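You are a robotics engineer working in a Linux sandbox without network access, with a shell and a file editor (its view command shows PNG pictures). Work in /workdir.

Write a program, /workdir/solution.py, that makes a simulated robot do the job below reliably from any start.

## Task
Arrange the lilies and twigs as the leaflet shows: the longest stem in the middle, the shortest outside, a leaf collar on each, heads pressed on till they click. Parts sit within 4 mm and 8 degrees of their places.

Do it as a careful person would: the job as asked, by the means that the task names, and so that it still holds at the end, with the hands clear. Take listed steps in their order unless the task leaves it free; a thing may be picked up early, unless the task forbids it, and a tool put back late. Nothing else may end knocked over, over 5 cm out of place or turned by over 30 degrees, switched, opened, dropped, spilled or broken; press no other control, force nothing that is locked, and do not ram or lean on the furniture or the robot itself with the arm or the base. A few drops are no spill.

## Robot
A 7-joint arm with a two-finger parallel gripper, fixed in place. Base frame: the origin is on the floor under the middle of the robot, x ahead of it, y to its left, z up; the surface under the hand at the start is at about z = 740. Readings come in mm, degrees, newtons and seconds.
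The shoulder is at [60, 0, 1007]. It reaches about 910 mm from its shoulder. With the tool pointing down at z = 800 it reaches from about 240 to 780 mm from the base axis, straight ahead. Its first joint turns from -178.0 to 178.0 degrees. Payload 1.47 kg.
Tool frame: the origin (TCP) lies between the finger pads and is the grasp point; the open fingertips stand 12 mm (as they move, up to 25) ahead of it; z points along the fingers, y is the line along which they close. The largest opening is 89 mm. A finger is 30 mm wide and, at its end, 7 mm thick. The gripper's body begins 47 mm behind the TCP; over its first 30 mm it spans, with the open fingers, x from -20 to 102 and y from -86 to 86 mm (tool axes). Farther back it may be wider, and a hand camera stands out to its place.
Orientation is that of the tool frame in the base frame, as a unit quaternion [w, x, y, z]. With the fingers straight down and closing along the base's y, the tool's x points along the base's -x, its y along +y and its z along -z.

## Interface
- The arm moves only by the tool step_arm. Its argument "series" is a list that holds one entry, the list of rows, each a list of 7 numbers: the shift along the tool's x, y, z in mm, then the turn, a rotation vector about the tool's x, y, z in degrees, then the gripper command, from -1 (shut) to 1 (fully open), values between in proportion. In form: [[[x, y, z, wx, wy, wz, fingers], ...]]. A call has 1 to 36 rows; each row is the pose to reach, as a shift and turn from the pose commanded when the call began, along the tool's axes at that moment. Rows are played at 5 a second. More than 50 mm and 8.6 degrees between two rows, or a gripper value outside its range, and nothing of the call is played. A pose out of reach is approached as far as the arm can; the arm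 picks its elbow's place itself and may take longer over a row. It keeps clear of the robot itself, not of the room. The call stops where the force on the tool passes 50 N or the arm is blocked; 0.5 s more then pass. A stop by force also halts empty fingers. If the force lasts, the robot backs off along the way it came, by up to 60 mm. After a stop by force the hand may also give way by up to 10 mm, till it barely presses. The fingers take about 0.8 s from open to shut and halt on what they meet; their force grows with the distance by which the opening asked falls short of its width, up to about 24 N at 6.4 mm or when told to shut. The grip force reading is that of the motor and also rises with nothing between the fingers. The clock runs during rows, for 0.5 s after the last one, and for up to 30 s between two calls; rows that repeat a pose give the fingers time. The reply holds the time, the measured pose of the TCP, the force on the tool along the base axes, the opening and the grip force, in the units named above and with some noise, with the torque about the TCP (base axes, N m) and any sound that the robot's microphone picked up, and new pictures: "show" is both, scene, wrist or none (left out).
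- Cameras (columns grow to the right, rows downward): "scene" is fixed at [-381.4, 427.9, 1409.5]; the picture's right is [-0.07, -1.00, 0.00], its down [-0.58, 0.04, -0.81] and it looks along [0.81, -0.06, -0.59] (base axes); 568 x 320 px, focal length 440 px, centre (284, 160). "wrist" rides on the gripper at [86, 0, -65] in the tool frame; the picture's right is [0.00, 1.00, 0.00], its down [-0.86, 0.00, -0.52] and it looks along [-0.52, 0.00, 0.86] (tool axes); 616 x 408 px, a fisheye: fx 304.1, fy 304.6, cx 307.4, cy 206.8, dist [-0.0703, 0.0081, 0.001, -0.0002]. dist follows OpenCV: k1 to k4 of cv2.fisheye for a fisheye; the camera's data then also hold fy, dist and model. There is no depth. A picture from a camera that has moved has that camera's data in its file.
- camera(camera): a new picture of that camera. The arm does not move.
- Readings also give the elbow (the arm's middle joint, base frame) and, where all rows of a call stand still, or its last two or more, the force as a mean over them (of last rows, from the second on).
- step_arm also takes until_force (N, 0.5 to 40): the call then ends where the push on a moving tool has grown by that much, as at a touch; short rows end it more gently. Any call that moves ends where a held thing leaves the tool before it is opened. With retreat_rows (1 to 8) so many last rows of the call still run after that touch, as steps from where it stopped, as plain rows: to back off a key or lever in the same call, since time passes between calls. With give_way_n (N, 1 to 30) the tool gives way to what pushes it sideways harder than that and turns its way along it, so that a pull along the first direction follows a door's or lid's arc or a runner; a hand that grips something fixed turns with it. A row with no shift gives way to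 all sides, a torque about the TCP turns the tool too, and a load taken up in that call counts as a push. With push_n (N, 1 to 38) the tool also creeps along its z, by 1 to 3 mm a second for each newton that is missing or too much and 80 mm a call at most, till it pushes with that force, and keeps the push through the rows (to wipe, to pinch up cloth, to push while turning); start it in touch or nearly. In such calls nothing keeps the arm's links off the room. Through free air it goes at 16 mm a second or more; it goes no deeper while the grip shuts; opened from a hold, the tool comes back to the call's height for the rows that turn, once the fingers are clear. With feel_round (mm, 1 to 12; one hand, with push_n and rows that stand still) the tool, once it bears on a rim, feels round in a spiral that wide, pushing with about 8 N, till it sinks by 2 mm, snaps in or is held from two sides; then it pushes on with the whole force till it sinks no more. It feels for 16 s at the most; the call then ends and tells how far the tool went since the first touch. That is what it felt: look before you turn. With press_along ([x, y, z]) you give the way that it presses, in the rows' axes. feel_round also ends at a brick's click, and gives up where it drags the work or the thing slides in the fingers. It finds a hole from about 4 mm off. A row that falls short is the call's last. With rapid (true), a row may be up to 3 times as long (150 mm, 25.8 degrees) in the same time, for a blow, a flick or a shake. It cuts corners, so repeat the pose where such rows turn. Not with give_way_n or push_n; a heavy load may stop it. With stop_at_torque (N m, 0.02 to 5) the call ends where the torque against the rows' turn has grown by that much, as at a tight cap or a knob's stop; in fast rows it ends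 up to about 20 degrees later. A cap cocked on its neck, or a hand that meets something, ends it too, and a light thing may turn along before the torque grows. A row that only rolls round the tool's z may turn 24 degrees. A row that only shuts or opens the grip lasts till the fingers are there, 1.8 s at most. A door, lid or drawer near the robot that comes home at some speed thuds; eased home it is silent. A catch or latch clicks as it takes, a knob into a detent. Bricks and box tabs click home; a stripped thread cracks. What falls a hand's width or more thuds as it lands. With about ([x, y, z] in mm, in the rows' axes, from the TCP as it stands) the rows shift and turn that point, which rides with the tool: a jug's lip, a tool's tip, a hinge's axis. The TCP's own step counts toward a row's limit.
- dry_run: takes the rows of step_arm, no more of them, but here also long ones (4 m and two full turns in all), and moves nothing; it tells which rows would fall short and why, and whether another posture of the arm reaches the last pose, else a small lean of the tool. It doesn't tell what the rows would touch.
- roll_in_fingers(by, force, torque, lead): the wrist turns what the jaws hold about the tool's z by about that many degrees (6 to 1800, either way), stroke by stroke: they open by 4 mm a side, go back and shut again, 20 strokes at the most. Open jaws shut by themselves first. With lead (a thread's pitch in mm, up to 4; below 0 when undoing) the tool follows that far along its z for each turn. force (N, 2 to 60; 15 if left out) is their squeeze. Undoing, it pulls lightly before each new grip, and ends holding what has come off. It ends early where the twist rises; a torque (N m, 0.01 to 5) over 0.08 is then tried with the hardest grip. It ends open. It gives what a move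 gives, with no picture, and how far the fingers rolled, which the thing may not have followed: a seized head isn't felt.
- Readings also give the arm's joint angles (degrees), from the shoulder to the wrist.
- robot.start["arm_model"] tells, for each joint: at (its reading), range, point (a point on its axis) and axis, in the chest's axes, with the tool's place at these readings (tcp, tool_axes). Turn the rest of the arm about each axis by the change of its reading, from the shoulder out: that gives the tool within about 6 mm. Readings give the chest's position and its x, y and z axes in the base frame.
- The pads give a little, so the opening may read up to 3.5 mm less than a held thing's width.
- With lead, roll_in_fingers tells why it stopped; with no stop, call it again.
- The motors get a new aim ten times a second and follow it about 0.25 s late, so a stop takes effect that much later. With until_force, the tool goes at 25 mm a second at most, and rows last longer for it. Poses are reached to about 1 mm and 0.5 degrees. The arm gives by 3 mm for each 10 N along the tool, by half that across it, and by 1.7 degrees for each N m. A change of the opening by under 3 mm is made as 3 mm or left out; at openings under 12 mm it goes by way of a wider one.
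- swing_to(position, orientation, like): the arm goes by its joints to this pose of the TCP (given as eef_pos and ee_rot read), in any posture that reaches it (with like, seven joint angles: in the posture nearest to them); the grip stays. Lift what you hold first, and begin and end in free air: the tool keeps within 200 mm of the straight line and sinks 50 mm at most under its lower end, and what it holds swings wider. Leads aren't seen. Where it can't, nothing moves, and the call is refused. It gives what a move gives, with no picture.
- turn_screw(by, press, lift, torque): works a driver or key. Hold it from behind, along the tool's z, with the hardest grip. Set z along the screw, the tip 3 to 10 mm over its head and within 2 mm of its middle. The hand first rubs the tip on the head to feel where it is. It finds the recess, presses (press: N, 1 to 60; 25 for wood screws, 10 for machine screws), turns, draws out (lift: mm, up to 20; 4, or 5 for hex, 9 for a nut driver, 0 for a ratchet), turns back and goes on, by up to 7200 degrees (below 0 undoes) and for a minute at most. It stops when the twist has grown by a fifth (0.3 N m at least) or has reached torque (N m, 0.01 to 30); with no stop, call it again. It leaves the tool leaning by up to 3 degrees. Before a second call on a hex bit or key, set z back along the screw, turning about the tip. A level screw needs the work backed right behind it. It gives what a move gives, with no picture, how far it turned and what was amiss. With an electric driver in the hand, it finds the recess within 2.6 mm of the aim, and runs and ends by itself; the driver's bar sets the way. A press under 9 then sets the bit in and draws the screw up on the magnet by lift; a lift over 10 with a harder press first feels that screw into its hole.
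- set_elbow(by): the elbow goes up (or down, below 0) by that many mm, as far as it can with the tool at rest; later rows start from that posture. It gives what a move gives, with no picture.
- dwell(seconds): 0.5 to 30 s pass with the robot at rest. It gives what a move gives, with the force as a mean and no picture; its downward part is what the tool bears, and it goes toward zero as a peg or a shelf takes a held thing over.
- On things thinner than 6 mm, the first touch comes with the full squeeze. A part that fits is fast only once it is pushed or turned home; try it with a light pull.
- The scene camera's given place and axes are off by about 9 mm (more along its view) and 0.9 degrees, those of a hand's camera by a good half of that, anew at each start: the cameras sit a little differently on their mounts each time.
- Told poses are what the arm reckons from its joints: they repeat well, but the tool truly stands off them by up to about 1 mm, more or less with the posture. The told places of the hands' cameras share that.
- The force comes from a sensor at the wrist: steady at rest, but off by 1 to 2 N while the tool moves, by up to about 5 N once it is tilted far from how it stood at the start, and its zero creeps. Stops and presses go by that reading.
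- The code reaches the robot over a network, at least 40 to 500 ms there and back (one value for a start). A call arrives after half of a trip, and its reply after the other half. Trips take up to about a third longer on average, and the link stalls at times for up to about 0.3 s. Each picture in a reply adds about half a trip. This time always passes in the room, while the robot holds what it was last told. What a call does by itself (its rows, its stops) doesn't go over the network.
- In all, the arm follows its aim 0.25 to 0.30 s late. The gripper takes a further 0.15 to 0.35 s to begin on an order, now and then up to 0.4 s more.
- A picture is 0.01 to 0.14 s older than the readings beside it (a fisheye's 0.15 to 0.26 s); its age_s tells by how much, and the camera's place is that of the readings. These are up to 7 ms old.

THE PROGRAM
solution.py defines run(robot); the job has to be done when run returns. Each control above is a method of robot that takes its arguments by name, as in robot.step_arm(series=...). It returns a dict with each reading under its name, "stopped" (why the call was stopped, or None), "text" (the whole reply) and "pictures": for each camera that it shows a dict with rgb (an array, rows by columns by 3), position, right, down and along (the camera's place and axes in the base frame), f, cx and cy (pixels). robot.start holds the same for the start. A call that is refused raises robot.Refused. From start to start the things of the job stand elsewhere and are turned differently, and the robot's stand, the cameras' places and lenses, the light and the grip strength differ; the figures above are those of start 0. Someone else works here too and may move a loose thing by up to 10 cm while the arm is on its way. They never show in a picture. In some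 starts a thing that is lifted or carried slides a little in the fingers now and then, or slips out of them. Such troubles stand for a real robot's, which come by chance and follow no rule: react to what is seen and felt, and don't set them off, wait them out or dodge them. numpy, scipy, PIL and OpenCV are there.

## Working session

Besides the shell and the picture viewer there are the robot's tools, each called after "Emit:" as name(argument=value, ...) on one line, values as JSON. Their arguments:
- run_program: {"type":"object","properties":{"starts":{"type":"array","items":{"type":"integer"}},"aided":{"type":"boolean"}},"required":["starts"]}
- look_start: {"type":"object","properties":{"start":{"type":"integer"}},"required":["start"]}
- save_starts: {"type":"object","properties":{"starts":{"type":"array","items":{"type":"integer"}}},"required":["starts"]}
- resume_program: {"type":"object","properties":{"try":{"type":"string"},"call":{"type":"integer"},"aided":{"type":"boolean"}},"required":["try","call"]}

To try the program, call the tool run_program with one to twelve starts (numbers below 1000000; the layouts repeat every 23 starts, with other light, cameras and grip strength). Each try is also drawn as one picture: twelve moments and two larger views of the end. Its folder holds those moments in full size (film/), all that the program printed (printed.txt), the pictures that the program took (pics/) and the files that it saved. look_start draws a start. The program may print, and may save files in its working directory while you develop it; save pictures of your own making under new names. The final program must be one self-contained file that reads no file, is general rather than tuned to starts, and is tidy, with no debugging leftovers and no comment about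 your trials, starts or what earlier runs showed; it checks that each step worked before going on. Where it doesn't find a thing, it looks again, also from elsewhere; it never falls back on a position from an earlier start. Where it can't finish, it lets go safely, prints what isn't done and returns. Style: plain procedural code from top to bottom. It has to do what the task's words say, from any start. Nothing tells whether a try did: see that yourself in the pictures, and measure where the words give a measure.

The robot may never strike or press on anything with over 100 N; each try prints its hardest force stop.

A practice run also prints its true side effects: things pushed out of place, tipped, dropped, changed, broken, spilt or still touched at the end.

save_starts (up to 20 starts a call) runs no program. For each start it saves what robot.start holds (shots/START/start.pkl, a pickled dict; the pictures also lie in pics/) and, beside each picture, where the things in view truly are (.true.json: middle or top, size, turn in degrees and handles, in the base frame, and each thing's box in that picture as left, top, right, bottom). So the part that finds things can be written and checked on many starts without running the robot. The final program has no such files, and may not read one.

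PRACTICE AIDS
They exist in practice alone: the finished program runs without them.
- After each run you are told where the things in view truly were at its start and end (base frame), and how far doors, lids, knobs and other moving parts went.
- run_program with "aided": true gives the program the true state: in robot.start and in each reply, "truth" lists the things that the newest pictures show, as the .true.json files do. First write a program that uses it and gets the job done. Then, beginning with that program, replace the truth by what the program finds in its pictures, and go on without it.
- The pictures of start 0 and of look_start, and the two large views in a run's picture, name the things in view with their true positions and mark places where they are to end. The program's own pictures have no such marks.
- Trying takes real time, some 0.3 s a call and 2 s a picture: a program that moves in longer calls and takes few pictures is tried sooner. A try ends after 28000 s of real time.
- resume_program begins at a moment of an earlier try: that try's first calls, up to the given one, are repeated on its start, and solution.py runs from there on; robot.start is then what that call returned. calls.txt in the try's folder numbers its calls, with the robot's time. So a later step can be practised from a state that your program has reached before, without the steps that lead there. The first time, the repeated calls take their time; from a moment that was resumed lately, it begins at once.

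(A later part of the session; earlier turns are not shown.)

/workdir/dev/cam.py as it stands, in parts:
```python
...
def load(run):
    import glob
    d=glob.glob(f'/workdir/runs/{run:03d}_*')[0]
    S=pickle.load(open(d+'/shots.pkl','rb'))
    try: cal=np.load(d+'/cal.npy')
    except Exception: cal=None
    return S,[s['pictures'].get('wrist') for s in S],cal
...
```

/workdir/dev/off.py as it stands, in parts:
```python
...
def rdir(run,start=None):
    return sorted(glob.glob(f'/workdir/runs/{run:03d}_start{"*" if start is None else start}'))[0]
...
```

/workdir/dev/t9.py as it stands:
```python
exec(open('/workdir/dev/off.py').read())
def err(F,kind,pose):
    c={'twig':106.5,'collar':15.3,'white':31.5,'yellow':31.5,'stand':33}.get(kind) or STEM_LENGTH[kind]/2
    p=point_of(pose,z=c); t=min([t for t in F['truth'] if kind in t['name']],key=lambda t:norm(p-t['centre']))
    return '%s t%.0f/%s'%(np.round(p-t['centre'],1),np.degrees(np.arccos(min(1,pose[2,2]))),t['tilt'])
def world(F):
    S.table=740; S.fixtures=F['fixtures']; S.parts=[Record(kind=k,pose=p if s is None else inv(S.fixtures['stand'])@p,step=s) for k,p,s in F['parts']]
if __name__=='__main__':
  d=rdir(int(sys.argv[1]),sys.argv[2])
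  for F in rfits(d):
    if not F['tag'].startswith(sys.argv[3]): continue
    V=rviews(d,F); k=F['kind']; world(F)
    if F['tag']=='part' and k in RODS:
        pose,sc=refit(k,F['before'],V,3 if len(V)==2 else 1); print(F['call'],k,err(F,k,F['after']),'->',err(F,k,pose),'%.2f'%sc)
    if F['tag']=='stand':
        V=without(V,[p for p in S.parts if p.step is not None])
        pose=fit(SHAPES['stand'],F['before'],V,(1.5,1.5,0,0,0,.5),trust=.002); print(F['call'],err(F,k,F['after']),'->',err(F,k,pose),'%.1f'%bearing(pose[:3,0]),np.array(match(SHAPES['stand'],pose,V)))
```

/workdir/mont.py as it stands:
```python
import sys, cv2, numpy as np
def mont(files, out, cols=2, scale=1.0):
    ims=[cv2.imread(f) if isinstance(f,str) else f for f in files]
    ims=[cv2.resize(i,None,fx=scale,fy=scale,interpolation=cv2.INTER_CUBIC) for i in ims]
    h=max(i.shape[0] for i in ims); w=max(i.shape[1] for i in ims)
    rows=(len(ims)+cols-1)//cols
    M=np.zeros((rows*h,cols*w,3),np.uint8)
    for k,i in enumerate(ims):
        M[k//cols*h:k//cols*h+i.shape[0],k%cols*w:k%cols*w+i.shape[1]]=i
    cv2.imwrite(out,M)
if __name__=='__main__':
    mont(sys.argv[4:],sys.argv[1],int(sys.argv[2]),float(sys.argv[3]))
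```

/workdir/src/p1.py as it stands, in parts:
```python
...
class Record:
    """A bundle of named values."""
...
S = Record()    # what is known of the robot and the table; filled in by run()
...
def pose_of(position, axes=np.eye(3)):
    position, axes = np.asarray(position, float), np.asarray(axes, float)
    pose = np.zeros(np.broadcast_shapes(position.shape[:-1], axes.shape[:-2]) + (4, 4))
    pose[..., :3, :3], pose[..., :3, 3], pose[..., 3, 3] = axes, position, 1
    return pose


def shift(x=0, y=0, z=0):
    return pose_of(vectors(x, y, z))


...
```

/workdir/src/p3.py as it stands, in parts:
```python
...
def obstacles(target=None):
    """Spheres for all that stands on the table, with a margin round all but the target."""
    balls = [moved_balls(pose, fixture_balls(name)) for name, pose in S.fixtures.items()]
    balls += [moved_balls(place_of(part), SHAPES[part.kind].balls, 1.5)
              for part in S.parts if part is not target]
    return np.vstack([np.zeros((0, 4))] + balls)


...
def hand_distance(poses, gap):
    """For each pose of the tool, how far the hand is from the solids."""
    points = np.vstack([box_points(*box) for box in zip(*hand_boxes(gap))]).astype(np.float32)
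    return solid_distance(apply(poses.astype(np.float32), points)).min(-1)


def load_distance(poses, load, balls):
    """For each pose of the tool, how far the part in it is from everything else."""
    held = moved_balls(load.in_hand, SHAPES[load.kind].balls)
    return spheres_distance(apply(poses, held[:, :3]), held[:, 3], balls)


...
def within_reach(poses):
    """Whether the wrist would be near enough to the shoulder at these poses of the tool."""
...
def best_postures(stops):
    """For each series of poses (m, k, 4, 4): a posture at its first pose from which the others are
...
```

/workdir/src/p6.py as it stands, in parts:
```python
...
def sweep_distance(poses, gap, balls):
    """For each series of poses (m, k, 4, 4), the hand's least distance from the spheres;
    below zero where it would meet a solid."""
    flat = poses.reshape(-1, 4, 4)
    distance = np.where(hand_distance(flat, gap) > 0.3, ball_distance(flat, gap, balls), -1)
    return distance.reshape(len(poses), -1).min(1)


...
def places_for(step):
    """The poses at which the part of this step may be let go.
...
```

```bash
cd /workdir; sed -n '362,412p;505,545p' runs/021_start23/replies.txt | sed 's/  */ /g' | awk '{print}' | cut -c1-150; cat dev/rs.py; cat dev/t13.py
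```

```text
361 932.5 [370.1, 393.4, 877.6] [0.8, -0.5, 0.2] 25.6 0.1 [130. 26. -79. 130. 34. 36. 154.] None []
362 935.9 [356.3, 384.8, 940.8] [1.0, -0.6, 0.4] 25.6 0.0 [ 150. 26. -100. 129. 30. 46. 157.] None []
363 937.4 [330.4, 403.0, 936.8] [0.7, -0.2, 0.7] 25.6 0.0 [153. 26. -99. 129. 28. 45. 162.] None []
364 939.1 [382.3, 366.4, 944.7] [0.9, -0.4, 0.7] 25.6 0.0 [ 146. 25. -101. 128. 30. 46. 154.] None []
365 950.0 [313.2, 300.8, 1080.5] [0.9, -0.4, 0.7] 25.6 0.0 [ 175. 41. -139. 127. 27. 72. 152.] None []
366 951.1 [313.1, 300.8, 1081.4] [0.5, -0.5, 0.6] 25.6 0.1 [ 175. 41. -138. 127. 27. 72. 152.] None []
367 963.2 [531.8, 276.8, 1127.7] [0.6, 0.3, 0.4] 25.6 0.0 [ 149. 26. -117. 121. -29. 36. 92.] None []
368 967.6 [576.7, 368.9, 1104.5] [0.7, 0.0, 0.5] 25.6 0.0 [114. 12. -86. 115. -82. 4. 34.] None []
369 972.0 [467.3, 355.0, 1045.2] [0.3, -1.1, 0.2] 25.6 0.1 [ 73. 6. -52. 111. -121. -37. -36.] None []
370 976.4 [344.8, 123.1, 1056.0] [0.7, -0.6, 0.6] 25.6 0.1 [ 62. -2. -50. 106. -167. -80. -106.] None []
371 978.6 [345.1, 122.2, 835.9] [0.3, -0.6, 0.8] 25.6 0.0 [ 53. 19. -51. 130. -143. -52. -139.] None []
372 980.1 [316.3, 109.9, 836.6] [0.8, -0.3, 0.5] 25.6 0.0 [ 56. 12. -53. 136. -148. -48. -137.] None []
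373 981.9 [374.3, 136.4, 835.9] [0.4, -0.2, 0.6] 25.6 0.1 [ 52. 25. -50. 123. -140. -55. -140.] None []
374 987.0 [346.6, 116.6, 835.5] [0.8, -0.2, 0.8] 25.6 0.1 [ 52. 18. -51. 130. -142. -51. -142.] None []
375 988.5 [346.8, 116.6, 835.5] [0.8, -0.2, 0.7] 25.6 0.0 [ 52. 19. -51. 130. -142. -51. -142.] None []
376 989.7 [344.2, 122.1, 808.5] [0.9, -0.5, 0.8] 25.6 0.0 [ 49. 22. -48. 132. -138. -48. -146.] None []
377 993.8 [351.7, 106.3, 836.1] [0.4, -0.3, 0.8] 25.6 0.2 [ 49. 19. -51. 130. -143. -52. -144.] None []
378 995.2 [351.6, 106.4, 835.8] [0.4, -0.3, 0.8] 25.6 0.0 [ 49. 19. -51. 130. -143. -52. -143.] None []
379 996.5 [348.1, 113.2, 808.7] [1.0, -0.2, 0.6] 25.6 0.0 [ 46. 22. -47. 131. -138. -49. -148.] None []
380 1000.8 [342.7, 125.8, 835.5] [0.6, -0.1, 0.9] 25.6 0.1 [ 54. 18. -51. 131. -142. -51. -141.] None []
381 1002.2 [342.7, 125.8, 835.5] [0.5, -0.2, 0.8] 25.6 0.1 [ 54. 18. -51. 131. -142. -51. -141.] None []
382 1003.4 [338.2, 133.1, 809.0] [0.2, -0.3, 0.7] 25.6 0.0 [ 51. 21. -48. 133. -138. -47. -145.] None []
383 1007.2 [352.5, 106.4, 835.6] [0.5, -0.3, 0.7] 25.6 0.1 [ 48. 20. -50. 129. -142. -53. -145.] None []
384 1008.7 [352.6, 106.5, 835.6] [0.5, -0.1, 0.7] 25.6 0.1 [ 48. 20. -51. 129. -142. -53. -145.] None []
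385 1009.9 [348.3, 113.4, 808.5] [0.5, -0.2, 0.7] 25.6 0.1 [ 46. 23. -47. 131. -138. -49. -148.] None []
386 1013.4 [348.6, 114.5, 802.7] [0.5, -0.5, 0.7] 25.6 0.0 [ 46. 24. -47. 131. -137. -49. -149.] None []
387 1016.5 [343.9, 123.0, 768.3] [0.6, -0.4, 1.1] 25.6 0.0 [ 44. 27. -44. 134. -129. -44. -156.] None []
388 1018.5 [343.9, 122.9, 768.5] [0.7, -0.5, 1.4] 14.4 28.1 [ 44. 27. -44. 134. -129. -44. -156.] None []
389 1021.5 [344.4, 122.3, 823.3] [0.4, -0.2, 0.5] 14.4 27.9 [ 51. 20. -50. 132. -140. -49. -143.] None []
390 1023.9 [350.1, 110.0, 872.1] [0.6, -0.4, 0.8] 14.4 27.8 [ 54. 14. -54. 128. -149. -55. -135.] None []
391 1024.9 [323.4, 100.9, 911.2] [0.8, 0.2, 0.7] 14.4 27.3 [ 60. 1. -55. 130. -162. -57. -121.] None []
392 1028.9 [565.2, 258.0, 1066.2] [-0.1, -0.4, -0.8] 14.4 27.8 [ 22. -7. -3. 131. -70. -4. -144.] None []
393 1032.3 [427.2, 241.1, 1016.2] [1.1, -0.5, 0.8] 14.4 28.1 [ 39. -16. -5. 129. -2. 55. -150.] None []
394 1033.3 [427.7, 241.4, 975.8] [0.3, 0.1, 0.7] 14.4 27.8 [ 39. -14. -5. 134. -2. 48. -150.] None []
395 1034.7 [423.5, 272.9, 979.1] [0.3, 0.0, 0.4] 14.4 27.8 [ 40. -12. -3. 131. -2. 48. -146.] None []
396 1036.5 [429.6, 209.5, 972.9] [0.5, 0.3, 0.4] 14.4 28.1 [ 37. -17. -8. 137. -2. 48. -154.] None []
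397 1038.1 [424.4, 239.3, 974.3] [0.7, -0.3, 0.6] 14.4 27.2 [ 38. -16. -5. 137. -3. 45. -148.] None []
398 1039.5 [420.3, 261.3, 948.3] [0.8, 0.1, 0.4] 14.4 27.2 [ 39. -12. -3. 138. -4. 41. -145.] None []
399 1041.0 [423.5, 222.7, 942.5] [0.3, -0.1, 0.8] 14.4 27.6 [ 38. -16. -6. 142. -3. 40. -150.] None []
400 1043.3 [422.1, 242.9, 937.8] [0.5, -0.5, 0.7] 14.4 27.9 [ 39. -13. -4. 140. -3. 40. -148.] None []
401 1050.4 [419.2, 249.2, 879.8] [0.7, -0.3, 1.5] 14.4 27.5 [ 39. -7. -4. 144. -3. 29. -147.] stopped in row 31: the force on the tool changed by as m
402 1052.5 [418.1, 249.1, 879.8] [0.5, 0.1, 1.0] 25.6 0.0 [ 39. -7. -4. 145. -3. 29. -147.] None []
403 1055.9 [405.9, 240.9, 942.9] [0.9, -0.2, 0.6] 25.6 0.1 [ 39. -17. -3. 142. -3. 41. -147.] None []
404 1057.3 [402.6, 272.9, 946.5] [0.5, -0.1, 0.7] 25.6 0.1 [ 40. -13. -1. 139. -3. 41. -143.] None []
405 1059.0 [408.8, 208.8, 939.7] [0.3, 0.4, 0.8] 25.6 0.0 [ 37. -19. -6. 145. -3. 40. -151.] None []
406 1067.2 [365.1, 222.5, 925.4] [0.6, 0.2, 0.5] 25.6 0.0 [ 28. -14. 7. 139. 3. 56. -70.] None []
407 1070.8 [313.7, 231.8, 926.6] [0.4, 0.0, 0.7] 25.6 0.1 [ 23. -10. 17. 132. 6. 73. 11.] None []
408 1072.3 [314.4, 232.4, 835.3] [1.0, 0.0, 1.2] 25.6 0.1 [ 23. -0. 18. 139. 4. 56. 13.] None []
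409 1073.5 [314.0, 232.5, 836.2] [0.2, -0.2, 1.0] 25.6 0.0 [ 23. -0. 18. 139. 4. 56. 13.] None []
410 1074.9 [314.2, 232.4, 836.2] [0.8, 0.0, 0.9] 25.6 0.1 [ 23. -0. 18. 139. 4. 56. 12.] None []
411 1079.5 [289.0, 219.0, 842.3] [0.7, -0.2, 0.6] 25.6 0.1 [ 23. -7. 18. 145. 7. 56. 11.] None []
504 1338.6 [315.2, 146.9, 836.2] [0.8, -0.4, 0.8] 25.6 0.0 [ 44. 21. -44. 134. 46. 92. -166.] None []
505 1339.6 [340.4, 159.0, 795.0] [0.6, -0.7, 1.1] 25.6 0.1 [ 41. 32. -40. 126. 52. 93. -171.] None []
506 1340.8 [340.1, 159.0, 796.7] [0.4, -0.6, 0.9] 25.6 0.0 [ 41. 32. -40. 127. 52. 93. -170.] None []
507 1342.4 [319.0, 135.5, 796.8] [0.6, -0.7, 0.7] 25.6 0.0 [ 41. 29. -42. 132. 49. 91. -172.] None []
508 1351.1 [276.2, 157.1, 813.5] [1.1, -0.4, 0.6] 25.6 0.1 [ 86. 12. -67. 142. 32. 74. -52.] None []
509 1355.6 [307.0, 198.6, 867.4] [0.8, -0.4, 0.8] 25.6 0.1 [ 73. -22. -35. 152. -15. 51. 94.] None []
510 1356.7 [307.7, 199.9, 826.9] [0.7, -0.2, 1.0] 25.6 0.1 [ 74. -15. -37. 155. -13. 42. 92.] None []
511 1358.1 [286.0, 176.4, 828.1] [0.7, -0.5, 0.7] 25.6 0.1 [ 70. -22. -35. 160. -18. 44. 94.] None []
512 1359.8 [328.9, 222.7, 826.2] [0.7, -0.4, 0.8] 25.6 0.0 [ 76. -8. -37. 149. -7. 41. 88.] None []
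513 1368.1 [331.1, 223.7, 875.5] [0.4, -0.6, 0.8] 25.6 0.0 [ 77. -16. -37. 146. -12. 51. 92.] None []
514 1369.0 [331.3, 225.0, 876.6] [0.5, -0.7, 0.8] 25.6 0.0 [ 77. -15. -37. 145. -11. 51. 92.] None []
515 1373.4 [318.1, 136.3, 827.5] [0.6, -0.3, 0.5] 25.6 0.0 [ 81. 4. -62. 140. 17. 68. -47.] None []
516 1377.8 [315.2, 148.4, 836.9] [0.2, -0.4, 0.6] 25.6 0.2 [ 48. 21. -48. 134. 46. 92. -166.] None []
517 1378.8 [339.6, 160.4, 797.7] [0.4, -0.8, 0.5] 25.6 0.1 [ 43. 32. -42. 127. 52. 93. -170.] None []
518 1380.3 [350.9, 171.8, 847.1] [0.4, -0.4, 0.7] 25.6 0.1 [ 46. 25. -45. 126. 49. 96. -163.] None []
519 1382.0 [317.8, 137.7, 798.0] [0.5, -0.7, 0.9] 25.6 0.1 [ 43. 28. -44. 132. 49. 90. -172.] None []
520 1387.4 [274.8, 232.8, 876.6] [0.8, -0.2, 0.6] 25.6 0.1 [ 75. -21. -28. 151. -12. 53. -81.] None []
521 1388.5 [274.9, 232.0, 836.1] [1.1, -0.5, 0.6] 25.6 0.1 [ 76. -15. -29. 154. -10. 44. -82.] None []
522 1390.3 [274.7, 232.2, 836.1] [0.7, -0.4, 0.4] 20.4 0.1 [ 76. -15. -29. 154. -11. 44. -82.] None []
523 1391.5 [273.5, 230.9, 807.6] [0.6, -0.4, 0.5] 20.4 0.0 [ 76. -10. -30. 156. -8. 38. -84.] None []
524 1397.2 [275.5, 233.8, 853.3] [0.4, -0.8, 0.6] 20.4 0.1 [ 74. -17. -28. 152. -10. 48. -82.] None []
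525 1403.7 [317.0, 148.9, 835.2] [0.4, -0.7, 0.8] 20.4 0.0 [ 45. 22. -45. 132. 46. 93. -167.] None []
526 1404.7 [341.4, 159.7, 796.3] [0.9, -1.0, 1.2] 20.4 0.0 [ 42. 33. -41. 126. 52. 94. -170.] None []
527 1406.2 [352.9, 172.1, 846.2] [0.8, -0.9, 0.5] 20.4 0.1 [ 44. 26. -43. 125. 49. 96. -162.] None []
528 1407.9 [319.1, 137.0, 796.1] [0.7, -0.6, 0.5] 20.4 0.0 [ 42. 30. -43. 131. 49. 93. -173.] None []
529 1411.1 [318.8, 137.3, 836.4] [0.9, -0.7, 1.2] 20.4 0.0 [ 44. 23. -46. 132. 45. 94. -168.] None []
530 1415.5 [266.6, 163.4, 810.8] [0.2, -0.9, 1.0] 20.4 0.1 [ 87. 13. -66. 142. 32. 74. -51.] None []
531 1420.0 [276.0, 232.8, 836.3] [0.5, -0.2, 0.9] 20.4 0.1 [ 86. -17. -40. 153. -14. 45. 100.] None []
532 1421.4 [253.9, 208.5, 838.8] [0.9, -0.5, 0.6] 20.4 0.1 [ 82. -25. -37. 159. -19. 48. 104.] None []
533 1423.2 [297.3, 256.2, 834.1] [0.4, -0.5, 1.1] 20.4 0.0 [ 88. -9. -41. 148. -7. 44. 95.] None []
534 1432.9 [289.7, 143.0, 838.8] [1.0, -1.2, 0.7] 20.4 0.0 [102. -19. -82. 144. -1. 67. -28.] None []
535 1437.2 [283.9, 134.9, 889.7] [0.6, -0.3, 1.1] 20.4 0.1 [ 92. -66. -90. 142. -14. 78. -101.] None []
536 1438.6 [340.5, 163.1, 798.3] [1.0, -0.5, 1.0] 20.4 0.1 [ 111. -71. -108. 130. -21. 70. -105.] None []
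537 1440.0 [351.5, 174.3, 849.2] [0.7, -0.8, 1.0] 20.4 0.0 [ 111. -69. -100. 129. -17. 73. -102.] None []
538 1441.8 [318.9, 138.8, 800.5] [1.3, -0.6, 0.9] 20.4 0.1 [ 104. -69. -107. 135. -22. 70. -106.] None []
539 1449.2 [347.5, 112.8, 824.0] [0.8, -0.6, 1.1] 20.4 0.0 [ 104. -68. -104. 129. -20. 78. -107.] None []
540 1456.4 [375.8, 87.6, 846.8] [0.8, -0.6, 0.8] 20.4 0.0 [ 104. -68. -102. 122. -18. 84. -108.] None []
541 1463.4 [404.0, 61.2, 871.1] [0.3, -0.5, 0.7] 20.4 0.0 [ 106. -68. -101. 114. -17. 91. -109.] None []
542 1467.4 [436.3, 32.4, 896.4] [0.7, -1.3, 1.1] 20.4 0.2 [ 109. -67. -101. 103. -16. 99. -110.] None []
543 1468.8 [435.1, 32.9, 987.3] [0.8, -0.5, 0.8] 20.4 0.0 [ 108. -62. -93. 99. -8. 106. -106.] None []
544 1472.8 [392.7, 166.5, 1061.9] [0.9, -0.8, 1.0] 20.4 0.1 [ 62. -30. -38. 127. 4. 73. -17.] None []
# rs.py run start call [python code to patch the state] -> dev/_resume.py
import sys,pickle,base64,glob
d=sorted(glob.glob(f'/workdir/runs/{int(sys.argv[1]):03d}_start{sys.argv[2]}'))[0]; call=int(sys.argv[3])
out=[]
with open(d+'/states.pkl','rb') as f:
    while True:
        try: out.append(pickle.load(f))
        except EOFError: break
st=[s for s in out if s['calls']==call][0]
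open('/workdir/dev/_resume.py','w').write('''
def run(robot):
    import base64
    st=_pk.loads(base64.b64decode(%r))
    for k,v in st.items(): setattr(S,k,_rich(v))
    for k,v in DEFAULTS.items():
        if not hasattr(S,k): setattr(S,k,v)
    S.robot=robot; S.calls-=1; S.pics=-1; note(robot.start)
    %s
    try: work()
    except Trouble as t: print('Giving up',t)
    let_go_safely(); report()
'''%(base64.b64encode(pickle.dumps(st)),sys.argv[4] if len(sys.argv)>4 else ''))
exec(open('/workdir/dev/t9.py').read().split("if __name__")[0])
from cam import start
import re
d=rdir(19,1); F=[f for f in rfits(d) if f['call']==342][-1]; world(F)
S.outline=pickle.load(open(d+'/world.pkl','rb'))[2]; S.arm=arm_model(start(1)); S.gap=13.9
line_=[l for l in open(d+'/replies.txt') if l.startswith('342 ')][0]; q=np.array(re.findall(r'\[([^\]]*)\]',line_)[2].split(),float)
x,y,z,w=Rotation.from_matrix(F['tool'][:3,:3]).as_quat(); S.reading={'ee_rot':[w,x,y,z],'eef_pos':F['tool'][:3,3],'joint angles':q}
S.load=Record(kind='collar',in_hand=F['in_hand'],grasp=Record(width=14,opening=25))
plan=plan_for_load(places_for(12)); print(q,plan.joints,plan.entry,vec6(inv(F['tool'])@plan.hover),clearance(np.array([F['tool'],plan.hover])))
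print([e[0] for e in exits(tool_pose(),q)],[e[0] for e in exits(plan.hover,plan.joints)])
print(clearance(line(tool_pose(),plan.hover)))
for p in (F['tool'],plan.hover): print(clearance(line(p,shift(z=100)@p)), clearance(line(p,p@shift(z=-100))))
```

```bash
cd /workdir; cat > /tmp/a.py <<'E'
import pickle,numpy as np
np.set_printoptions(precision=0,suppress=True,linewidth=200)
o=pickle.load(open('runs/016_start19/sw.pkl','rb'))
print(len(o),sum(r is None for _,_,r,_,_ in o))
for q0,q,r,dev,sink in o[:70]:
    print(q0,q,'REF' if r is None else (r-q),'%.0f %.0f'%(dev,sink))
E
python /tmp/a.py; grep -c . runs/016_start19/calls.txt; head -20 runs/016_start19/calls.txt | cut -c1-200
```

```text
170 2
[  84.  -36.  -53.   96.  -29.  106. -152.] [ 63. -19. -43. 107. -33.  80. -82.] [ 2. -0. -1. -0. -1.  0.  0.] 10 0
[ 65. -19. -44. 107. -33.  80. -81.] [ 13. -28.  13. 103. -37.  84. -59.] [-0. -0.  0. -0.  0. -0.  0.] 18 0
[ 13. -28.  13. 103. -37.  84. -59.] [-16.  -6. -15.  81.  55. -15.  -4.] [-3. -0.  2.  1. -4.  1.  4.] 180 0
[-18.  -6. -13.  82.  51. -15.  -0.] [ 13.   4.  -5.  82. -14.  55.   2.] [-11.   0.  12.  -0.  -2.   0.   1.] 113 0
[  2.   4.   7.  82. -16.  56.   3.] [ 22.  -7.  -7. 101.  38.  96. -67.] [-2.  0.  2. -0.  0.  0.  0.] 48 10
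[ 20.  -7.  -4. 101.  38.  96. -67.] [ 38.  -5.   4.  62.  38. 109.  98.] [-11.   0.  10.  -1.   1.   1.  -1.] 30 0
[ 27.  -4.  14.  61.  39. 110.  98.] [24. -9. 14. 68. 53. 40. 98.] [-1. -0.  1. -0.  1.  0. -0.] 48 0
[23. -9. 15. 68. 54. 40. 97.] [ 14. -10.  13.  70.  22.  -5.  27.] [ 4.  0. -3.  0. -2. -0.  1.] 40 0
[ 18. -10.   9.  71.  20.  -5.  28.] [ 27. -10.   4.  74.  82. -17. -42.] [-3. -0.  2.  1. -2.  1.  3.] 19 0
[ 25. -10.   6.  75.  80. -16. -39.] [ 4.  7.  9. 72. 10.  2. 19.] [ 0.  0. -0. -0.  2.  0. -2.] 28 0
[ 4.  7.  8. 72. 12.  2. 17.] [ -5. -11.  -9. 106. 104.  81.  87.] [-1. -0.  1. -0.  0.  0. -0.] 122 63
[ -6. -11.  -9. 106. 104.  81.  87.] [-24.  -0.  24.  83.  55.  16. -87.] [ 21.   0. -21.  -0.  -1.   0.   1.] 72 39
[ -3.  -0.   3.  83.  54.  17. -87.] [-24. -12.  25.  81.  77.  48.  92.] [ 3.  0. -2.  0. -1. -1.  0.] 7 0
[-21. -12.  23.  81.  76.  47.  92.] [-14.  -2.   7.  86.  40.  39.  22.] [-12.   0.  11.  -0.   1.   1.  -0.] 11 0
[-26.  -2.  18.  86.  41.  40.  22.] [ 14.  -7.  15. 108.  79.  73.  31.] [-1. -0.  1.  0.  0. -0.  0.] 74 0
[ 13.  -7.  16. 109.  80.  72.  31.] [  2.   1.   5.  94.  10.  30. -17.] [-2.  0.  2. -0. -0.  1.  0.] 67 40
[  1.   1.   7.  94.  10.  31. -17.] [-17.  -8. -20. 108. -53. -18. -64.] [ 5. -1. -3.  1.  4.  1. -4.] 55 0
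[-12.  -9. -24. 109. -49. -18. -68.] [ 21.   7.   1.  69. -20.  52. -98.] [-5. -0.  5.  0. -1. -0.  0.] 81 0
[ 17.   6.   7.  70. -21.  52. -98.] [-24. -25. -14.  93.  -8. 102. -55.] [ 1.  0. -1. -0. -0.  0.  1.] 114 0
[-22. -25. -15.  93.  -8. 103. -54.] [ 14. -26. -18. 122.  34.  33. -91.] [-0.  0.  0.  0. -0. -0.  0.] 35 0
[ 14. -26. -18. 122.  34.  33. -91.] [   8.  -24.    7.  109. -103.   87.   86.] [-2. -0.  1. -0.  1. -1.  0.] 79 41
[   6.  -25.    8.  109. -102.   86.   86.] [ 22.  12. -17.  62. -96. 118.  44.] [-1.  0.  1. -0. -0. -0.  0.] 18 0
[ 21.  12. -16.  62. -96. 118.  44.] [ 20.   1. -12.  91. -44.  88. -26.] [-3.  0.  4. -0. -0.  0.  0.] 45 0
[ 17.   1.  -8.  91. -44.  89. -26.] [  4. -10.   7.  77. -37.  19.   6.] [ 2.  0. -1. -0. -1.  1.  0.] 82 0
[  6. -10.   6.  76. -38.  19.   6.] [-20. -25. -11. 106.  67. -18. -65.] [-2. -0.  1.  1. -3.  0.  4.] 74 0
[-22. -25. -10. 107.  64. -18. -61.] [  4. -24.   3. 117.  -6.  19. -76.] [-0. -0.  0.  0.  1. -0. -0.] 84 0
[  3. -24.   3. 117.  -6.  18. -77.] [ 10.   1.  -1. 103. -63.  82. -67.] [-2. -0.  2. -0.  0. -0. -0.] 71 10
[  7.   1.   1. 103. -63.  82. -67.] [ 11. -12. -16.  99. -27.  52.  -0.] [-4.  0.  3. -0.  1. -0. -1.] 11 0
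[  7. -12. -13.  99. -26.  51.  -1.] [ 23. -21.   4. 114.  44.  56. -60.] [ 0.  0.  0. -0. -0. -0.  0.] 53 4
[ 23. -20.   4. 114.  44.  56. -60.] [ 12.  -2.  -2. 114. -26.  19. -13.] [-4. -0.  4. -0.  2.  0. -1.] 14 0
[  8.  -2.   2. 114. -25.  20. -14.] [-11.  -1.  -6. 109. -55. -50.  -7.] [ 8. -0. -8.  0.  0.  1. -1.] 53 0
[ -3.  -2. -14. 109. -55. -50.  -8.] [  1.  -6.   9.  88.  -6. -58. -78.] [ 7.  0. -6. -0. -0.  0. -1.] 41 0
[  7.  -6.   4.  88.  -6. -58. -79.] [ 44.  14.  18.  64.  40.  16. -25.] [ 0.  0. -0. -0. -1. -0.  1.] 126 0
[ 44.  14.  18.  64.  39.  16. -24.] [ -3.   1. -12.  91.   7. -39. -67.] [ 93. -16. -73.  -2.   8.  -3. -31.] 163 0
[ 90. -16. -85.  89.  16. -42. -99.] [  27.   10.  -15.  101.   66.  -34. -114.] [ 0. -0. -1.  1. -2.  0.  2.] 64 0
[  28.   10.  -15.  102.   64.  -34. -112.] [  36.  -22.   15.  114.  -17.  -65. -100.] [-2. -0.  1. -0.  0. -0.  1.] 130 0
[ 34. -22.  16. 114. -17. -65. -99.] [-19. -11. -12. 120. -31. -53. -39.] [ 1.  0. -1. -0. -0. -0. -0.] 129 0
[-18. -11. -13. 120. -31. -53. -39.] [  6. -11.  -0. 110.  33.  17. -33.] [ 0.  0. -0. -0. -1. -0.  1.] 72 0
[  6. -11.  -0. 110.  32.  16. -31.] [  4.  11.  -9. 109.  50. -45. -52.] [ -22.  -14.   10.   -1. -179.   72.  172.] 43 0
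[ -18.   -3.    2.  107. -129.   27.  120.] [ 25.   4.  14. 100. -60. -52. 122.] [ 0.  0. -0.  0. -0. -0. -0.] 195 47
[ 26.   5.  14. 100. -60. -52. 122.] [ 13.   9.   6. 104. -51. -44.  52.] [ 5. -0. -5. -0. -0. -0.  1.] 16 0
[ 18.   9.   1. 103. -52. -45.  54.] [-20. -26. -21. 127.   4. -45.   7.] [-0.  0.  0. -0.  0. -0.  0.] 147 0
[-20. -26. -20. 127.   4. -45.   8.] [ -3. -21. -10. 128. -13.  -3.  78.] [-1. -0.  1.  0.  4.  0. -3.] 44 0
[ -4. -21.  -9. 128.  -9.  -3.  74.] [ 26.  -1.  14.  89.   9.   2. 110.] [-1. -0.  1. -0.  0.  0. -0.] 67 0
[ 25.  -1.  15.  89.  10.   2. 109.] [ 18.  -9.  16.  88.  24. -11.  39.] [ 0.  0. -1.  0. -2. -0.  2.] 8 0
[ 18.  -9.  15.  88.  22. -11.  41.] [ -3. -24.  14. 127. -44. -33. -29.] [-0. -0.  0.  0.  1. -0. -1.] 14 0
[ -3. -24.  14. 127. -43. -33. -30.] [  5. -26.  -6. 113.  27.  -6. -99.] [ 2. -0. -2.  0. -5. -0.  4.] 39 0
[  6. -27.  -7. 113.  23.  -6. -95.] [ 22. -22. -13.  92.  24.  64. -88.] [ 0. -0. -0.  0.  0. -0. -0.] 39 0
[ 22. -22. -13.  92.  24.  64. -88.] [ 12.  -8.  -5.  87.  26.  72. -18.] [ 1.  0. -1. -0. -0.  0.  0.] 4 0
[ 14.  -8.  -7.  87.  26.  72. -18.] [-10. -21. -17. 115. -16.  19.  52.] [ 0.  0. -0. -0. -0.  0.  0.] 55 4
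[-10. -21. -18. 115. -16.  19.  52.] [ 27.  -8. -10.  91. -73. -55. 111.] [-1.  0.  1.  0.  1. -1. -0.] 159 0
[ 25.  -8.  -9.  91. -72. -56. 111.] [ 20.  -2.  -1.  91. -37. -17.  41.] [-0.  0. -1. -1. -3. -0.  3.] 30 0
[ 20.  -2.  -2.  90. -40. -17.  44.] [  6. -23.   2. 110.  18. -56.  37.] [ 1.  0. -1.  0. -0. -0.  0.] 44 0
[  7. -23.   1. 110.  18. -56.  37.] [-15.   6.  16.  75.  91. 120.  63.] [ 4. -0. -5. -0.  1.  0.  0.] 263 56
[-11.   6.  11.  75.  92. 120.  64.] [ -6.  10.  21.  64.  71. -24.  90.] [ 4. -0. -5.  0. -0.  1.  2.] 160 0
[ -2.  10.  16.  64.  70. -23.  92.] [ 29. -23.  22. 114. -96.  93. 142.] [-2. -0.  1.  0.  0. -1.  0.] 235 113
[ 27. -24.  24. 114. -96.  92. 142.] [-24.  -2.   4. 131.   1. -55. 130.] [-72.  45. 102.  -2.  16.  -6. -59.] 275 116
[-96.  44. 106. 129.  17. -61.  71.] [-26.  -3.  47. 122.  75. -66.  11.] [ 2.  0. -2. -0.  0.  0. -0.] 121 85
[-24.  -3.  45. 122.  75. -66.  10.] [  24.  -22.    9.  112. -109.   30.   68.] [-1. -0.  1. -0.  1. -1. -0.] 122 0
[  23.  -22.    9.  112. -108.   29.   68.] [ 23.  -3.  11. 121. -70. -10.  -2.] [ 6.  0. -6. -1. -4.  0.  4.] 26 0
[ 30.  -3.   4. 120. -74. -10.   2.] [-22. -24.   1.  80. -47.  75. 106.] [-2. -0.  1.  0.  1. -1. -1.] 230 0
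[-24. -24.   2.  80. -46.  74. 106.] [-14.  -9.   8.  77. -54.  67.  36.] [ 1. -0. -1. -0. -0.  0. -0.] 10 0
[-13.  -9.   7.  77. -54.  67.  36.] [ -3. -24.  -0.  67. -56.  -3. -29.] [-1.  0.  0. -0.  1. -0. -0.] 78 0
[ -4. -24.   0.  67. -55.  -3. -29.] [-10.   6.   2. 113. -85. -45. 143.] [ 4. -0. -4.  0.  1. -0. -0.] 130 0
[ -6.   6.  -2. 113. -84. -46. 142.] [ -8.   1.   5. 110. -36. -11.  72.] [  7.   0.  -9.  -2. -12.   0.  12.] 22 0
[ -1.   2.  -3. 108. -48. -10.  85.] [-18. -13.  23. 113. -30.  31.  82.] [ 1.  0. -1. -0. -0.  0.  0.] 14 0
[-18. -13.  22. 112. -30.  31.  83.] [  3. -13.   7. 112. -15.  35.  13.] [-0.  0.  0. -0. -0.  0.  0.] 1 0
[  3. -13.   8. 112. -15.  35.  13.] [ 28.  -9.  13.  64.  99. -29.  -7.] [ 0.  0. -0.  0. -1. -0.  1.] 113 0
[ 28.  -8.  13.  64.  99. -30.  -6.] [  1. -15.  22. 116.  29. -51.  23.] [-38.  72. 111. -10. -14. -28. -84.] 42 0
[-37.  58. 133. 106.  14. -80. -61.] [-26.  45.  81. 102. -31. -46.   9.] [  2.  29.  30.   6.  22.  10. -56.] 45 0
169
1 1.8 s step_arm
2 4.0 s swing_to
3 6.0 s swing_to
4 8.8 s swing_to
5 11.0 s swing_to
6 13.2 s swing_to
7 17.2 s swing_to
8 19.6 s swing_to
9 21.8 s swing_to
10 24.0 s swing_to
11 26.2 s swing_to
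12 28.9 s swing_to
13 33.1 s swing_to
14 37.5 s swing_to
15 39.7 s swing_to
16 41.3 s swing_to
17 43.7 s swing_to
18 45.8 s swing_to
19 48.0 s swing_to
20 50.6 s swing_to
```

```bash
cd /workdir; cat dev/t6.py; cat dev/t9.py; cat dev/t14.py; cat dev/sf.py
```

```text
exec(open('/workdir/dev/off.py').read())
from cam import start
def fake(s):
    st=start(s); S.arm=arm_model(st); S.reading=st; S.gap=88.8; S.table=740; S.camera=inv(rpose(st))@told_eye(st['pictures']['wrist'])
    S.fixtures,S.parts,S.outline=pickle.load(open(f'/workdir/dev/world{s}.pkl','rb'))
    S.holes=np.array([inv(S.fixtures["rack"])@p.pose for p in S.parts if p.kind in RODS])
    for p in S.parts:
        p.tried=[]; p.failures=0
        if p.kind not in RODS:   # settle on the support
            if p.kind=='collar' and p.pose[2,2]>.9: p.pose=pose_of(p.pose[:3,3])@turn(z=bearing(p.pose[:3,0]))
            b=moved_balls(p.pose,SHAPES[p.kind].balls); h=(b[:,2]-b[:,3]-support_height(b[:,:3],-3)).min()
            p.pose=shift(z=-h-(1 if p.kind=='collar' and p.pose[2,2]>.9 else 0.5))@p.pose
if __name__=='__main__':
  for s in map(int,sys.argv[1:]):
    fake(s); out=[]; t=time.time()
    for step,(kind,sock,_) in enumerate(STEPS):
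        c=sorted([p for p in S.parts if p.kind==kind and p.step is None],key=lambda p:norm(middle_of(p)[:2]))
        pl=places_for(step)
        for p in c:
            g=plan_grasp(p,pl)
            if g: break
        if g:
            pp=plan_put(p,g,g.in_hand,pl); tag='%s%+d:%.0f+%.0f'%(kind[0],g.style[1],g.cost,pp.cost)
            if kind=='collar' and pp.entry<50: tag+='(e%.0f)'%pp.entry
            if g.cost+pp.cost<110 or kind in RODS and g.cost+pp.cost<150: tag='.'
        else:
            for p in c:
                g=plan_grasp(p,resting_places(p)) if kind not in RODS else None
                if g: break
            tag='%s:%s r%.0f'%(kind[0],'RELOC%+d w%.0f c%.0f'%(g.style[1],g.width,g.cost) if g else 'NONE!',norm(middle_of(p)[:2]))
        out.append(tag); p.pose=inv(S.fixtures['stand'])@nominal_pose(step); p.step=step
    print(s,' '.join(out),'t%.0f'%(time.time()-t),flush=True)
exec(open('/workdir/dev/off.py').read())
def err(F,kind,pose):
    c={'twig':106.5,'collar':15.3,'white':31.5,'yellow':31.5,'stand':33}.get(kind) or STEM_LENGTH[kind]/2
    p=point_of(pose,z=c); t=min([t for t in F['truth'] if kind in t['name']],key=lambda t:norm(p-t['centre']))
    return '%s t%.0f/%s'%(np.round(p-t['centre'],1),np.degrees(np.arccos(min(1,pose[2,2]))),t['tilt'])
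def world(F):
    S.table=740; S.fixtures=F['fixtures']; S.parts=[Record(kind=k,pose=p if s is None else inv(S.fixtures['stand'])@p,step=s) for k,p,s in F['parts']]
if __name__=='__main__':
  d=rdir(int(sys.argv[1]),sys.argv[2])
  for F in rfits(d):
    if not F['tag'].startswith(sys.argv[3]): continue
    V=rviews(d,F); k=F['kind']; world(F)
    if F['tag']=='part' and k in RODS:
        pose,sc=refit(k,F['before'],V,3 if len(V)==2 else 1); print(F['call'],k,err(F,k,F['after']),'->',err(F,k,pose),'%.2f'%sc)
    if F['tag']=='stand':
        V=without(V,[p for p in S.parts if p.step is not None])
        pose=fit(SHAPES['stand'],F['before'],V,(1.5,1.5,0,0,0,.5),trust=.002); print(F['call'],err(F,k,F['after']),'->',err(F,k,pose),'%.1f'%bearing(pose[:3,0]),np.array(match(SHAPES['stand'],pose,V)))
exec(open('/workdir/dev/top.py').read().split("if __name__")[0].replace("span=620","span=620,c=None").replace("c=np.array([middle_of(p) for p in P]); c=(c.max(0)+c.min(0))/2; ",""))
ims=[]
for a in sys.argv[1:]:
    s,r=map(int,a.split(':')); fake(s)
    p=min([p for p in S.parts if p.kind not in RODS],key=lambda p:abs(norm(middle_of(p)[:2])-r))
    S.parts=[o for o in S.parts if o is p or (o.kind in HEADS and p.kind=='collar')]
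    ways=head_holds() if p.kind in HEADS else collar_holds()
    print(a,p.kind,middle_of(p),p.pose[:3,2],[len(free_grasps(p,w,False)) for w in ways],len(feasible_grasps(p,False)),len(feasible_grasps(p,True)))
    ims.append(top(s,260,300,middle_of(p)))
while len(ims)%5: ims.append(ims[0]*0)
cv2.imwrite('v/top.png',np.vstack([np.hstack(ims[i:i+5]) for i in range(0,len(ims),5)]))
# sf.py run start call:tag ... -> v/sf.png
exec(open('/workdir/dev/off.py').read())
d=rdir(int(sys.argv[1]),sys.argv[2]); FS=rfits(d); ims=[]
for a in sys.argv[3:]:
    c,tag,*rest=a.split(':'); F=[f for f in FS if f['call']==int(c) and f['tag'].startswith(tag)][0]
    V=rviews(d,F,tag=='load'); size=float(rest[0]) if rest else 60
    kind=F['kind']
    for v in V[-int(rest[1]) if len(rest)>1 else -3:]:
        if kind=='socket': ims.append(draw(v,[('stand',F['fixtures']['stand'])],point_of(F['after'],z=27),size,400))
        else: ims.append(draw(v,[(kind,F['after'])],None,size,400))
while len(ims)%3 and len(ims)>3: ims.append(ims[0]*0)
cv2.imwrite('/workdir/v/sf.png',np.vstack([np.hstack(ims[i:i+3]) for i in range(0,len(ims),3)]))
```

```bash
cd /workdir; cat dev/off.py; cat > dev/st.py <<'E'
# load a state of a run into S:  state(run,start,call)
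exec(open('/workdir/dev/off.py').read())
def states(d):
    out=[]
    with open(d+'/states.pkl','rb') as f:
        while True:
            try: out.append(pickle.load(f))
            except EOFError: return out
def rich(x):
    if isinstance(x,tuple) and len(x)==2 and isinstance(x[0],str) and x[0]=='Record': return Record(**{k:rich(v) for k,v in x[1].items()})
    if isinstance(x,list): return [rich(v) for v in x]
    return x
def state(run,start,call):
    d=rdir(run,start); st=[s for s in states(d) if s['calls']==call][0]
    for k,v in st.items(): setattr(S,k,rich(v))
    return d
E
cat > /tmp/a.py <<'E'
exec(open('/workdir/dev/st.py').read())
for call,step in ((315,9),(427,11)):
    state(21,25,call)
    part,grasp,in_hand=S.load,S.load.grasp,S.load.in_hand; places=places_for(step)
    for ih in (grasp.in_hand,in_hand):
        tools, balls = places.poses @ inv(ih), obstacles(part)
        heights = np.outer(places.entry, [0, 0.25, 0.5, 0.75, 1, 1, 1]) + [0, 0, 0, 0, 0, 20, 45]
        way_in = pose_of(heights[..., None] * places.way) @ tools[:, None]
        print('reach',within_reach(tools),'hand',hand_distance(tools,25))
        print('in',sweep_distance(way_in, grasp.width, balls),'open',sweep_distance(tools[:, None], grasp.opening, balls),'load',load_distance(way_in[:, -1], Record(kind=part.kind, in_hand=ih), balls) + 2)
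        ways_out = np.stack([tools[:, None] @ shift(z=-np.array([8, 18, 30, 45, 60])),pose_of(np.outer([8, 18, 30, 45, 60], places.way)) @ tools[:, None]])
        print('out',np.array([sweep_distance(way, grasp.opening, balls) for way in ways_out]))
        print(best_postures(way_in[:, [-1, 0]]))
E
OMP_NUM_THREADS=1 python /tmp/a.py
```

```text
import sys,time,importlib; sys.path[:0]=['/workdir/dev','/workdir']
import glob,pickle
from cam import survey,load
from mont import mont
for f in sorted(glob.glob('/workdir/src/p?.py')): exec(compile(open(f).read(),f,'exec'))
np.set_printoptions(precision=2, suppress=True, linewidth=170)
import os; DEBUG=os.environ.get("D")
def log(*a):
    if DEBUG: print(*a)
def log_grasps(*a): pass
S.load=None; S.floor=740
def rpose(r):
    w,x,y,z=r['ee_rot']; return pose_of(r['eef_pos'],Rotation.from_quat([x,y,z,w]).as_matrix())
def setup(shots,cal=True):
    shots=[r for r in shots if 'wrist' in r['pictures']]
    pics=[r['pictures']['wrist'] for r in shots]
    S.camera=inv(rpose(shots[0]))@told_eye(pics[0]); S.cast=colour_cast(pics)
    S.mount=calibrate(pics) if cal is True else shift(*cal[:3])@turn(*cal[3:])
    return [hand_view(p,r['finger_gap']) for p,r in zip(pics,shots)]
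def vec6(T): return np.r_[T[:3,3],rotation_vector(T)]
def draw(view,items,centre=None,size=60,out=300):
    c=centre if centre is not None else point_of(items[0][1],z=SHAPES[items[0][0]].middle)
    E=inv(eye_of(view)); l=apply(E,[c]); u,v=[float(a[0]) for a in to_pixels(view.lens,l)]; h=size*304/norm(l); k=out/(2*h)
    M=np.array([[k,0,-(u-h)*k],[0,k,-(v-h)*k]])
    im=cv2.warpAffine(np.ascontiguousarray(view.lens['rgb'][...,::-1]),M,(out,out),flags=cv2.INTER_CUBIC)
    im=np.clip(im*1.25,0,255).astype(np.uint8)
    for kind,pose in items:
        a,b,col,_=outline(shape_at(kind,pose) if pose[2,3]>700 else SHAPES[kind],inv(E@pose)[:3,3]); p=apply(E@pose,(a+b)[:len(a)//2]/2)
        for x,y in zip(*to_pixels(view.lens,p)): cv2.circle(im,(int(round((x-u+h)*k*16)),int(round((y-v+h)*k*16))),16,(0,0,255),-1,cv2.LINE_AA,4)
    return im
def maps_im(view):
    m=np.nan_to_num(view.maps,nan=0); col=np.array([[120,60,20],[0,200,0],[0,55,130],[255,255,255],[0,230,255],[0,0,0],[30,70,110],[255,0,255],[0,0,0],[0,0,0]])
    im=np.clip(np.einsum('kij,kc->ijc',m,col),0,255).astype(np.uint8); im[np.isnan(view.maps[0])]=(0,0,90); return im
import json
def rdir(run,start=None):
    return sorted(glob.glob(f'/workdir/runs/{run:03d}_start{"*" if start is None else start}'))[0]
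def rpic(d,n):
    n=rnums(d)[n]
    p=json.load(open(f'{d}/pics/{n:03d}_wrist.json')); p['rgb']=cv2.imread(f'{d}/pics/{n:03d}_wrist.png')[...,::-1].copy(); return p
def rnums(d): return sorted(int(os.path.basename(f).split('_')[0]) for f in glob.glob(d+'/pics/*_wrist.json'))
def rfits(d):
    out=[]
    with open(d+'/fits.pkl','rb') as f:
        while True:
            try: out.append(pickle.load(f))
            except EOFError: return out
def rviews(d,F,tool=False):
    S.cast,S.mount,S.camera=F['cast'],F['mount'],F['camera']
    V=[hand_view(rpic(d,n),g) for n,g in F['views']]
    return [Record(**{**vars(v),'told':S.camera}) for v in V] if tool else V
reach [False False False False  True  True  True  True] hand [42.73 52.48 64.17 77.81 41.42 51.17 62.86 76.5 ]
in [-4.7  -4.7  -4.7  -4.16  2.6   2.6   2.6   2.75] open [-4.7  -4.7  -4.7  -4.16  3.52  8.    8.    8.09] load [40.89 40.89 40.89 40.89 40.89 40.89 40.89 40.89]
out [[-4.7  -4.7  -3.83  0.9   7.24  8.    8.    8.09]
 [-4.7  -4.7  -4.57  0.63  7.04  8.    8.    8.5 ]]
(array([[ 24.55,  71.19,   2.31,  10.  ,   1.86, 119.77, 166.19],
       [ 24.55,  71.19,   2.31,  10.  ,   1.86, 119.77, 166.19],
       [ 24.55,  71.19,   2.31,  10.  ,   1.86, 119.77, 166.19],
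       [ 24.55,  71.19,   2.31,  10.  ,   1.86, 119.77, 166.19],
       [ 22.02,  64.34,   4.94,  22.87,   7.04,  88.22, -13.81],
       [ 22.02,  64.34,   4.94,  22.87,   7.04,  88.22, -13.81],
       [ 22.02,  64.34,   4.94,  22.87,   7.04,  88.22, -13.81],
       [ 22.02,  64.34,   4.94,  22.87,   7.04,  88.22, -13.81]]), array([inf, inf, inf, inf, inf, inf, inf, inf]))
reach [False False False False  True  True  True  True] hand [42.43 52.17 63.87 77.51 42.03 51.77 63.47 77.11]
in [-4.7  -4.7  -4.7  -4.7   1.73  1.76  1.9   2.33] open [-4.7  -4.7  -4.7  -4.7   2.43  7.09  7.3   7.65] load [40.89 40.89 40.89 40.89 40.89 40.89 40.89 40.89]
out [[-4.7  -4.7  -4.02 -1.33  6.65  7.07  7.3   7.65]
 [-4.7  -4.7  -4.7  -1.56  6.56  7.22  7.45  8.18]]
(array([[ 24.11,  71.13,   2.79,  10.  ,   2.15, 118.96, 164.1 ],
       [ 24.11,  71.13,   2.79,  10.  ,   2.15, 118.96, 164.1 ],
       [ 24.11,  71.13,   2.79,  10.  ,   2.15, 118.96, 164.1 ],
       [ 24.11,  71.13,   2.79,  10.  ,   2.15, 118.96, 164.1 ],
       [ 21.8 ,  60.59,   6.08,  29.67,   5.27,  85.97, -15.75],
       [ 21.8 ,  60.59,   6.08,  29.67,   5.27,  85.97, -15.75],
       [ 21.8 ,  60.59,   6.08,  29.67,   5.27,  85.97, -15.75],
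       [ 21.8 ,  60.59,   6.08,  29.67,   5.27,  85.97, -15.75]]), array([inf, inf, inf, inf, inf, inf, inf, inf]))
reach [ True  True  True  True  True  True  True  True] hand [ 67.54  77.46  89.36 103.25  66.13  76.05  87.95 101.84]
in [ 1.3   2.88  2.88  2.88 -4.7  -4.7  -4.7  -3.91] open [ 3.56  7.81  8.16  8.16 -4.7  -4.7  -4.7  -3.91] load [41.73 41.73 41.73 41.73 41.73 41.73 41.73 41.73]
out [[ 6.38  8.16  8.16  8.16 -4.7  -4.7  -3.91 -3.91]
 [ 6.38  8.16  8.16  8.16 -4.7  -4.7  -3.91 -3.91]]
(array([[ 30.74,  56.96,   0.26,  28.98,   4.69,  99.54, -66.99],
       [ 30.74,  56.96,   0.26,  28.98,   4.69,  99.54, -66.99],
       [ 30.74,  56.96,   0.26,  28.98,   4.69,  99.54, -66.99],
       [ 30.74,  56.96,   0.26,  28.98,   4.69,  99.54, -66.99],
       [ 28.21,  47.5 ,  -0.03,  45.91,   4.6 ,  92.32, 109.71],
       [ 28.21,  47.5 ,  -0.03,  45.91,   4.6 ,  92.32, 109.71],
       [ 28.21,  47.5 ,  -0.03,  45.91,   4.6 ,  92.32, 109.71],
       [ 28.21,  47.5 ,  -0.03,  45.91,   4.6 ,  92.32, 109.71]]), array([2.57, 2.57, 2.56, 2.56, 3.76, 3.77, 3.77, 3.77]))
reach [ True  True  True  True  True  True  True  True] hand [ 67.71  77.63  89.53 103.41  65.35  75.27  87.17 101.06]
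in [ 0.84  2.32  2.32  2.32 -4.7  -4.7  -4.7  -1.54] open [ 3.17  7.52  7.53  7.53 -4.7  -4.7  -4.7  -1.54] load [41.73 41.73 41.73 41.73 41.73 41.73 41.73 41.73]
out [[ 6.17  7.56  7.57  7.55 -4.7  -4.7  -4.7  -1.13]
 [ 6.13  7.53  7.54  7.52 -4.7  -4.7  -4.7  -1.44]]
(array([[ 31.24,  60.25,   0.66,  22.9 ,   3.12, 102.6 , -65.94],
       [ 31.24,  60.25,   0.66,  22.9 ,   3.12, 102.6 , -65.94],
       [ 31.24,  60.25,   0.66,  22.9 ,   3.12, 102.6 , -65.94],
       [ 31.24,  60.25,   0.66,  22.9 ,   3.12, 102.6 , -65.94],
       [ 27.65,  46.67,  -0.04,  47.55,   5.89,  91.17, 109.56],
       [ 27.65,  46.67,  -0.04,  47.55,   5.89,  91.17, 109.56],
       [ 27.65,  46.67,  -0.04,  47.55,   5.89,  91.17, 109.56],
       [ 27.65,  46.67,  -0.04,  47.55,   5.89,  91.17, 109.56]]), array([ inf,  inf,  inf,  inf, 3.89, 3.89, 3.9 , 3.89]))
```

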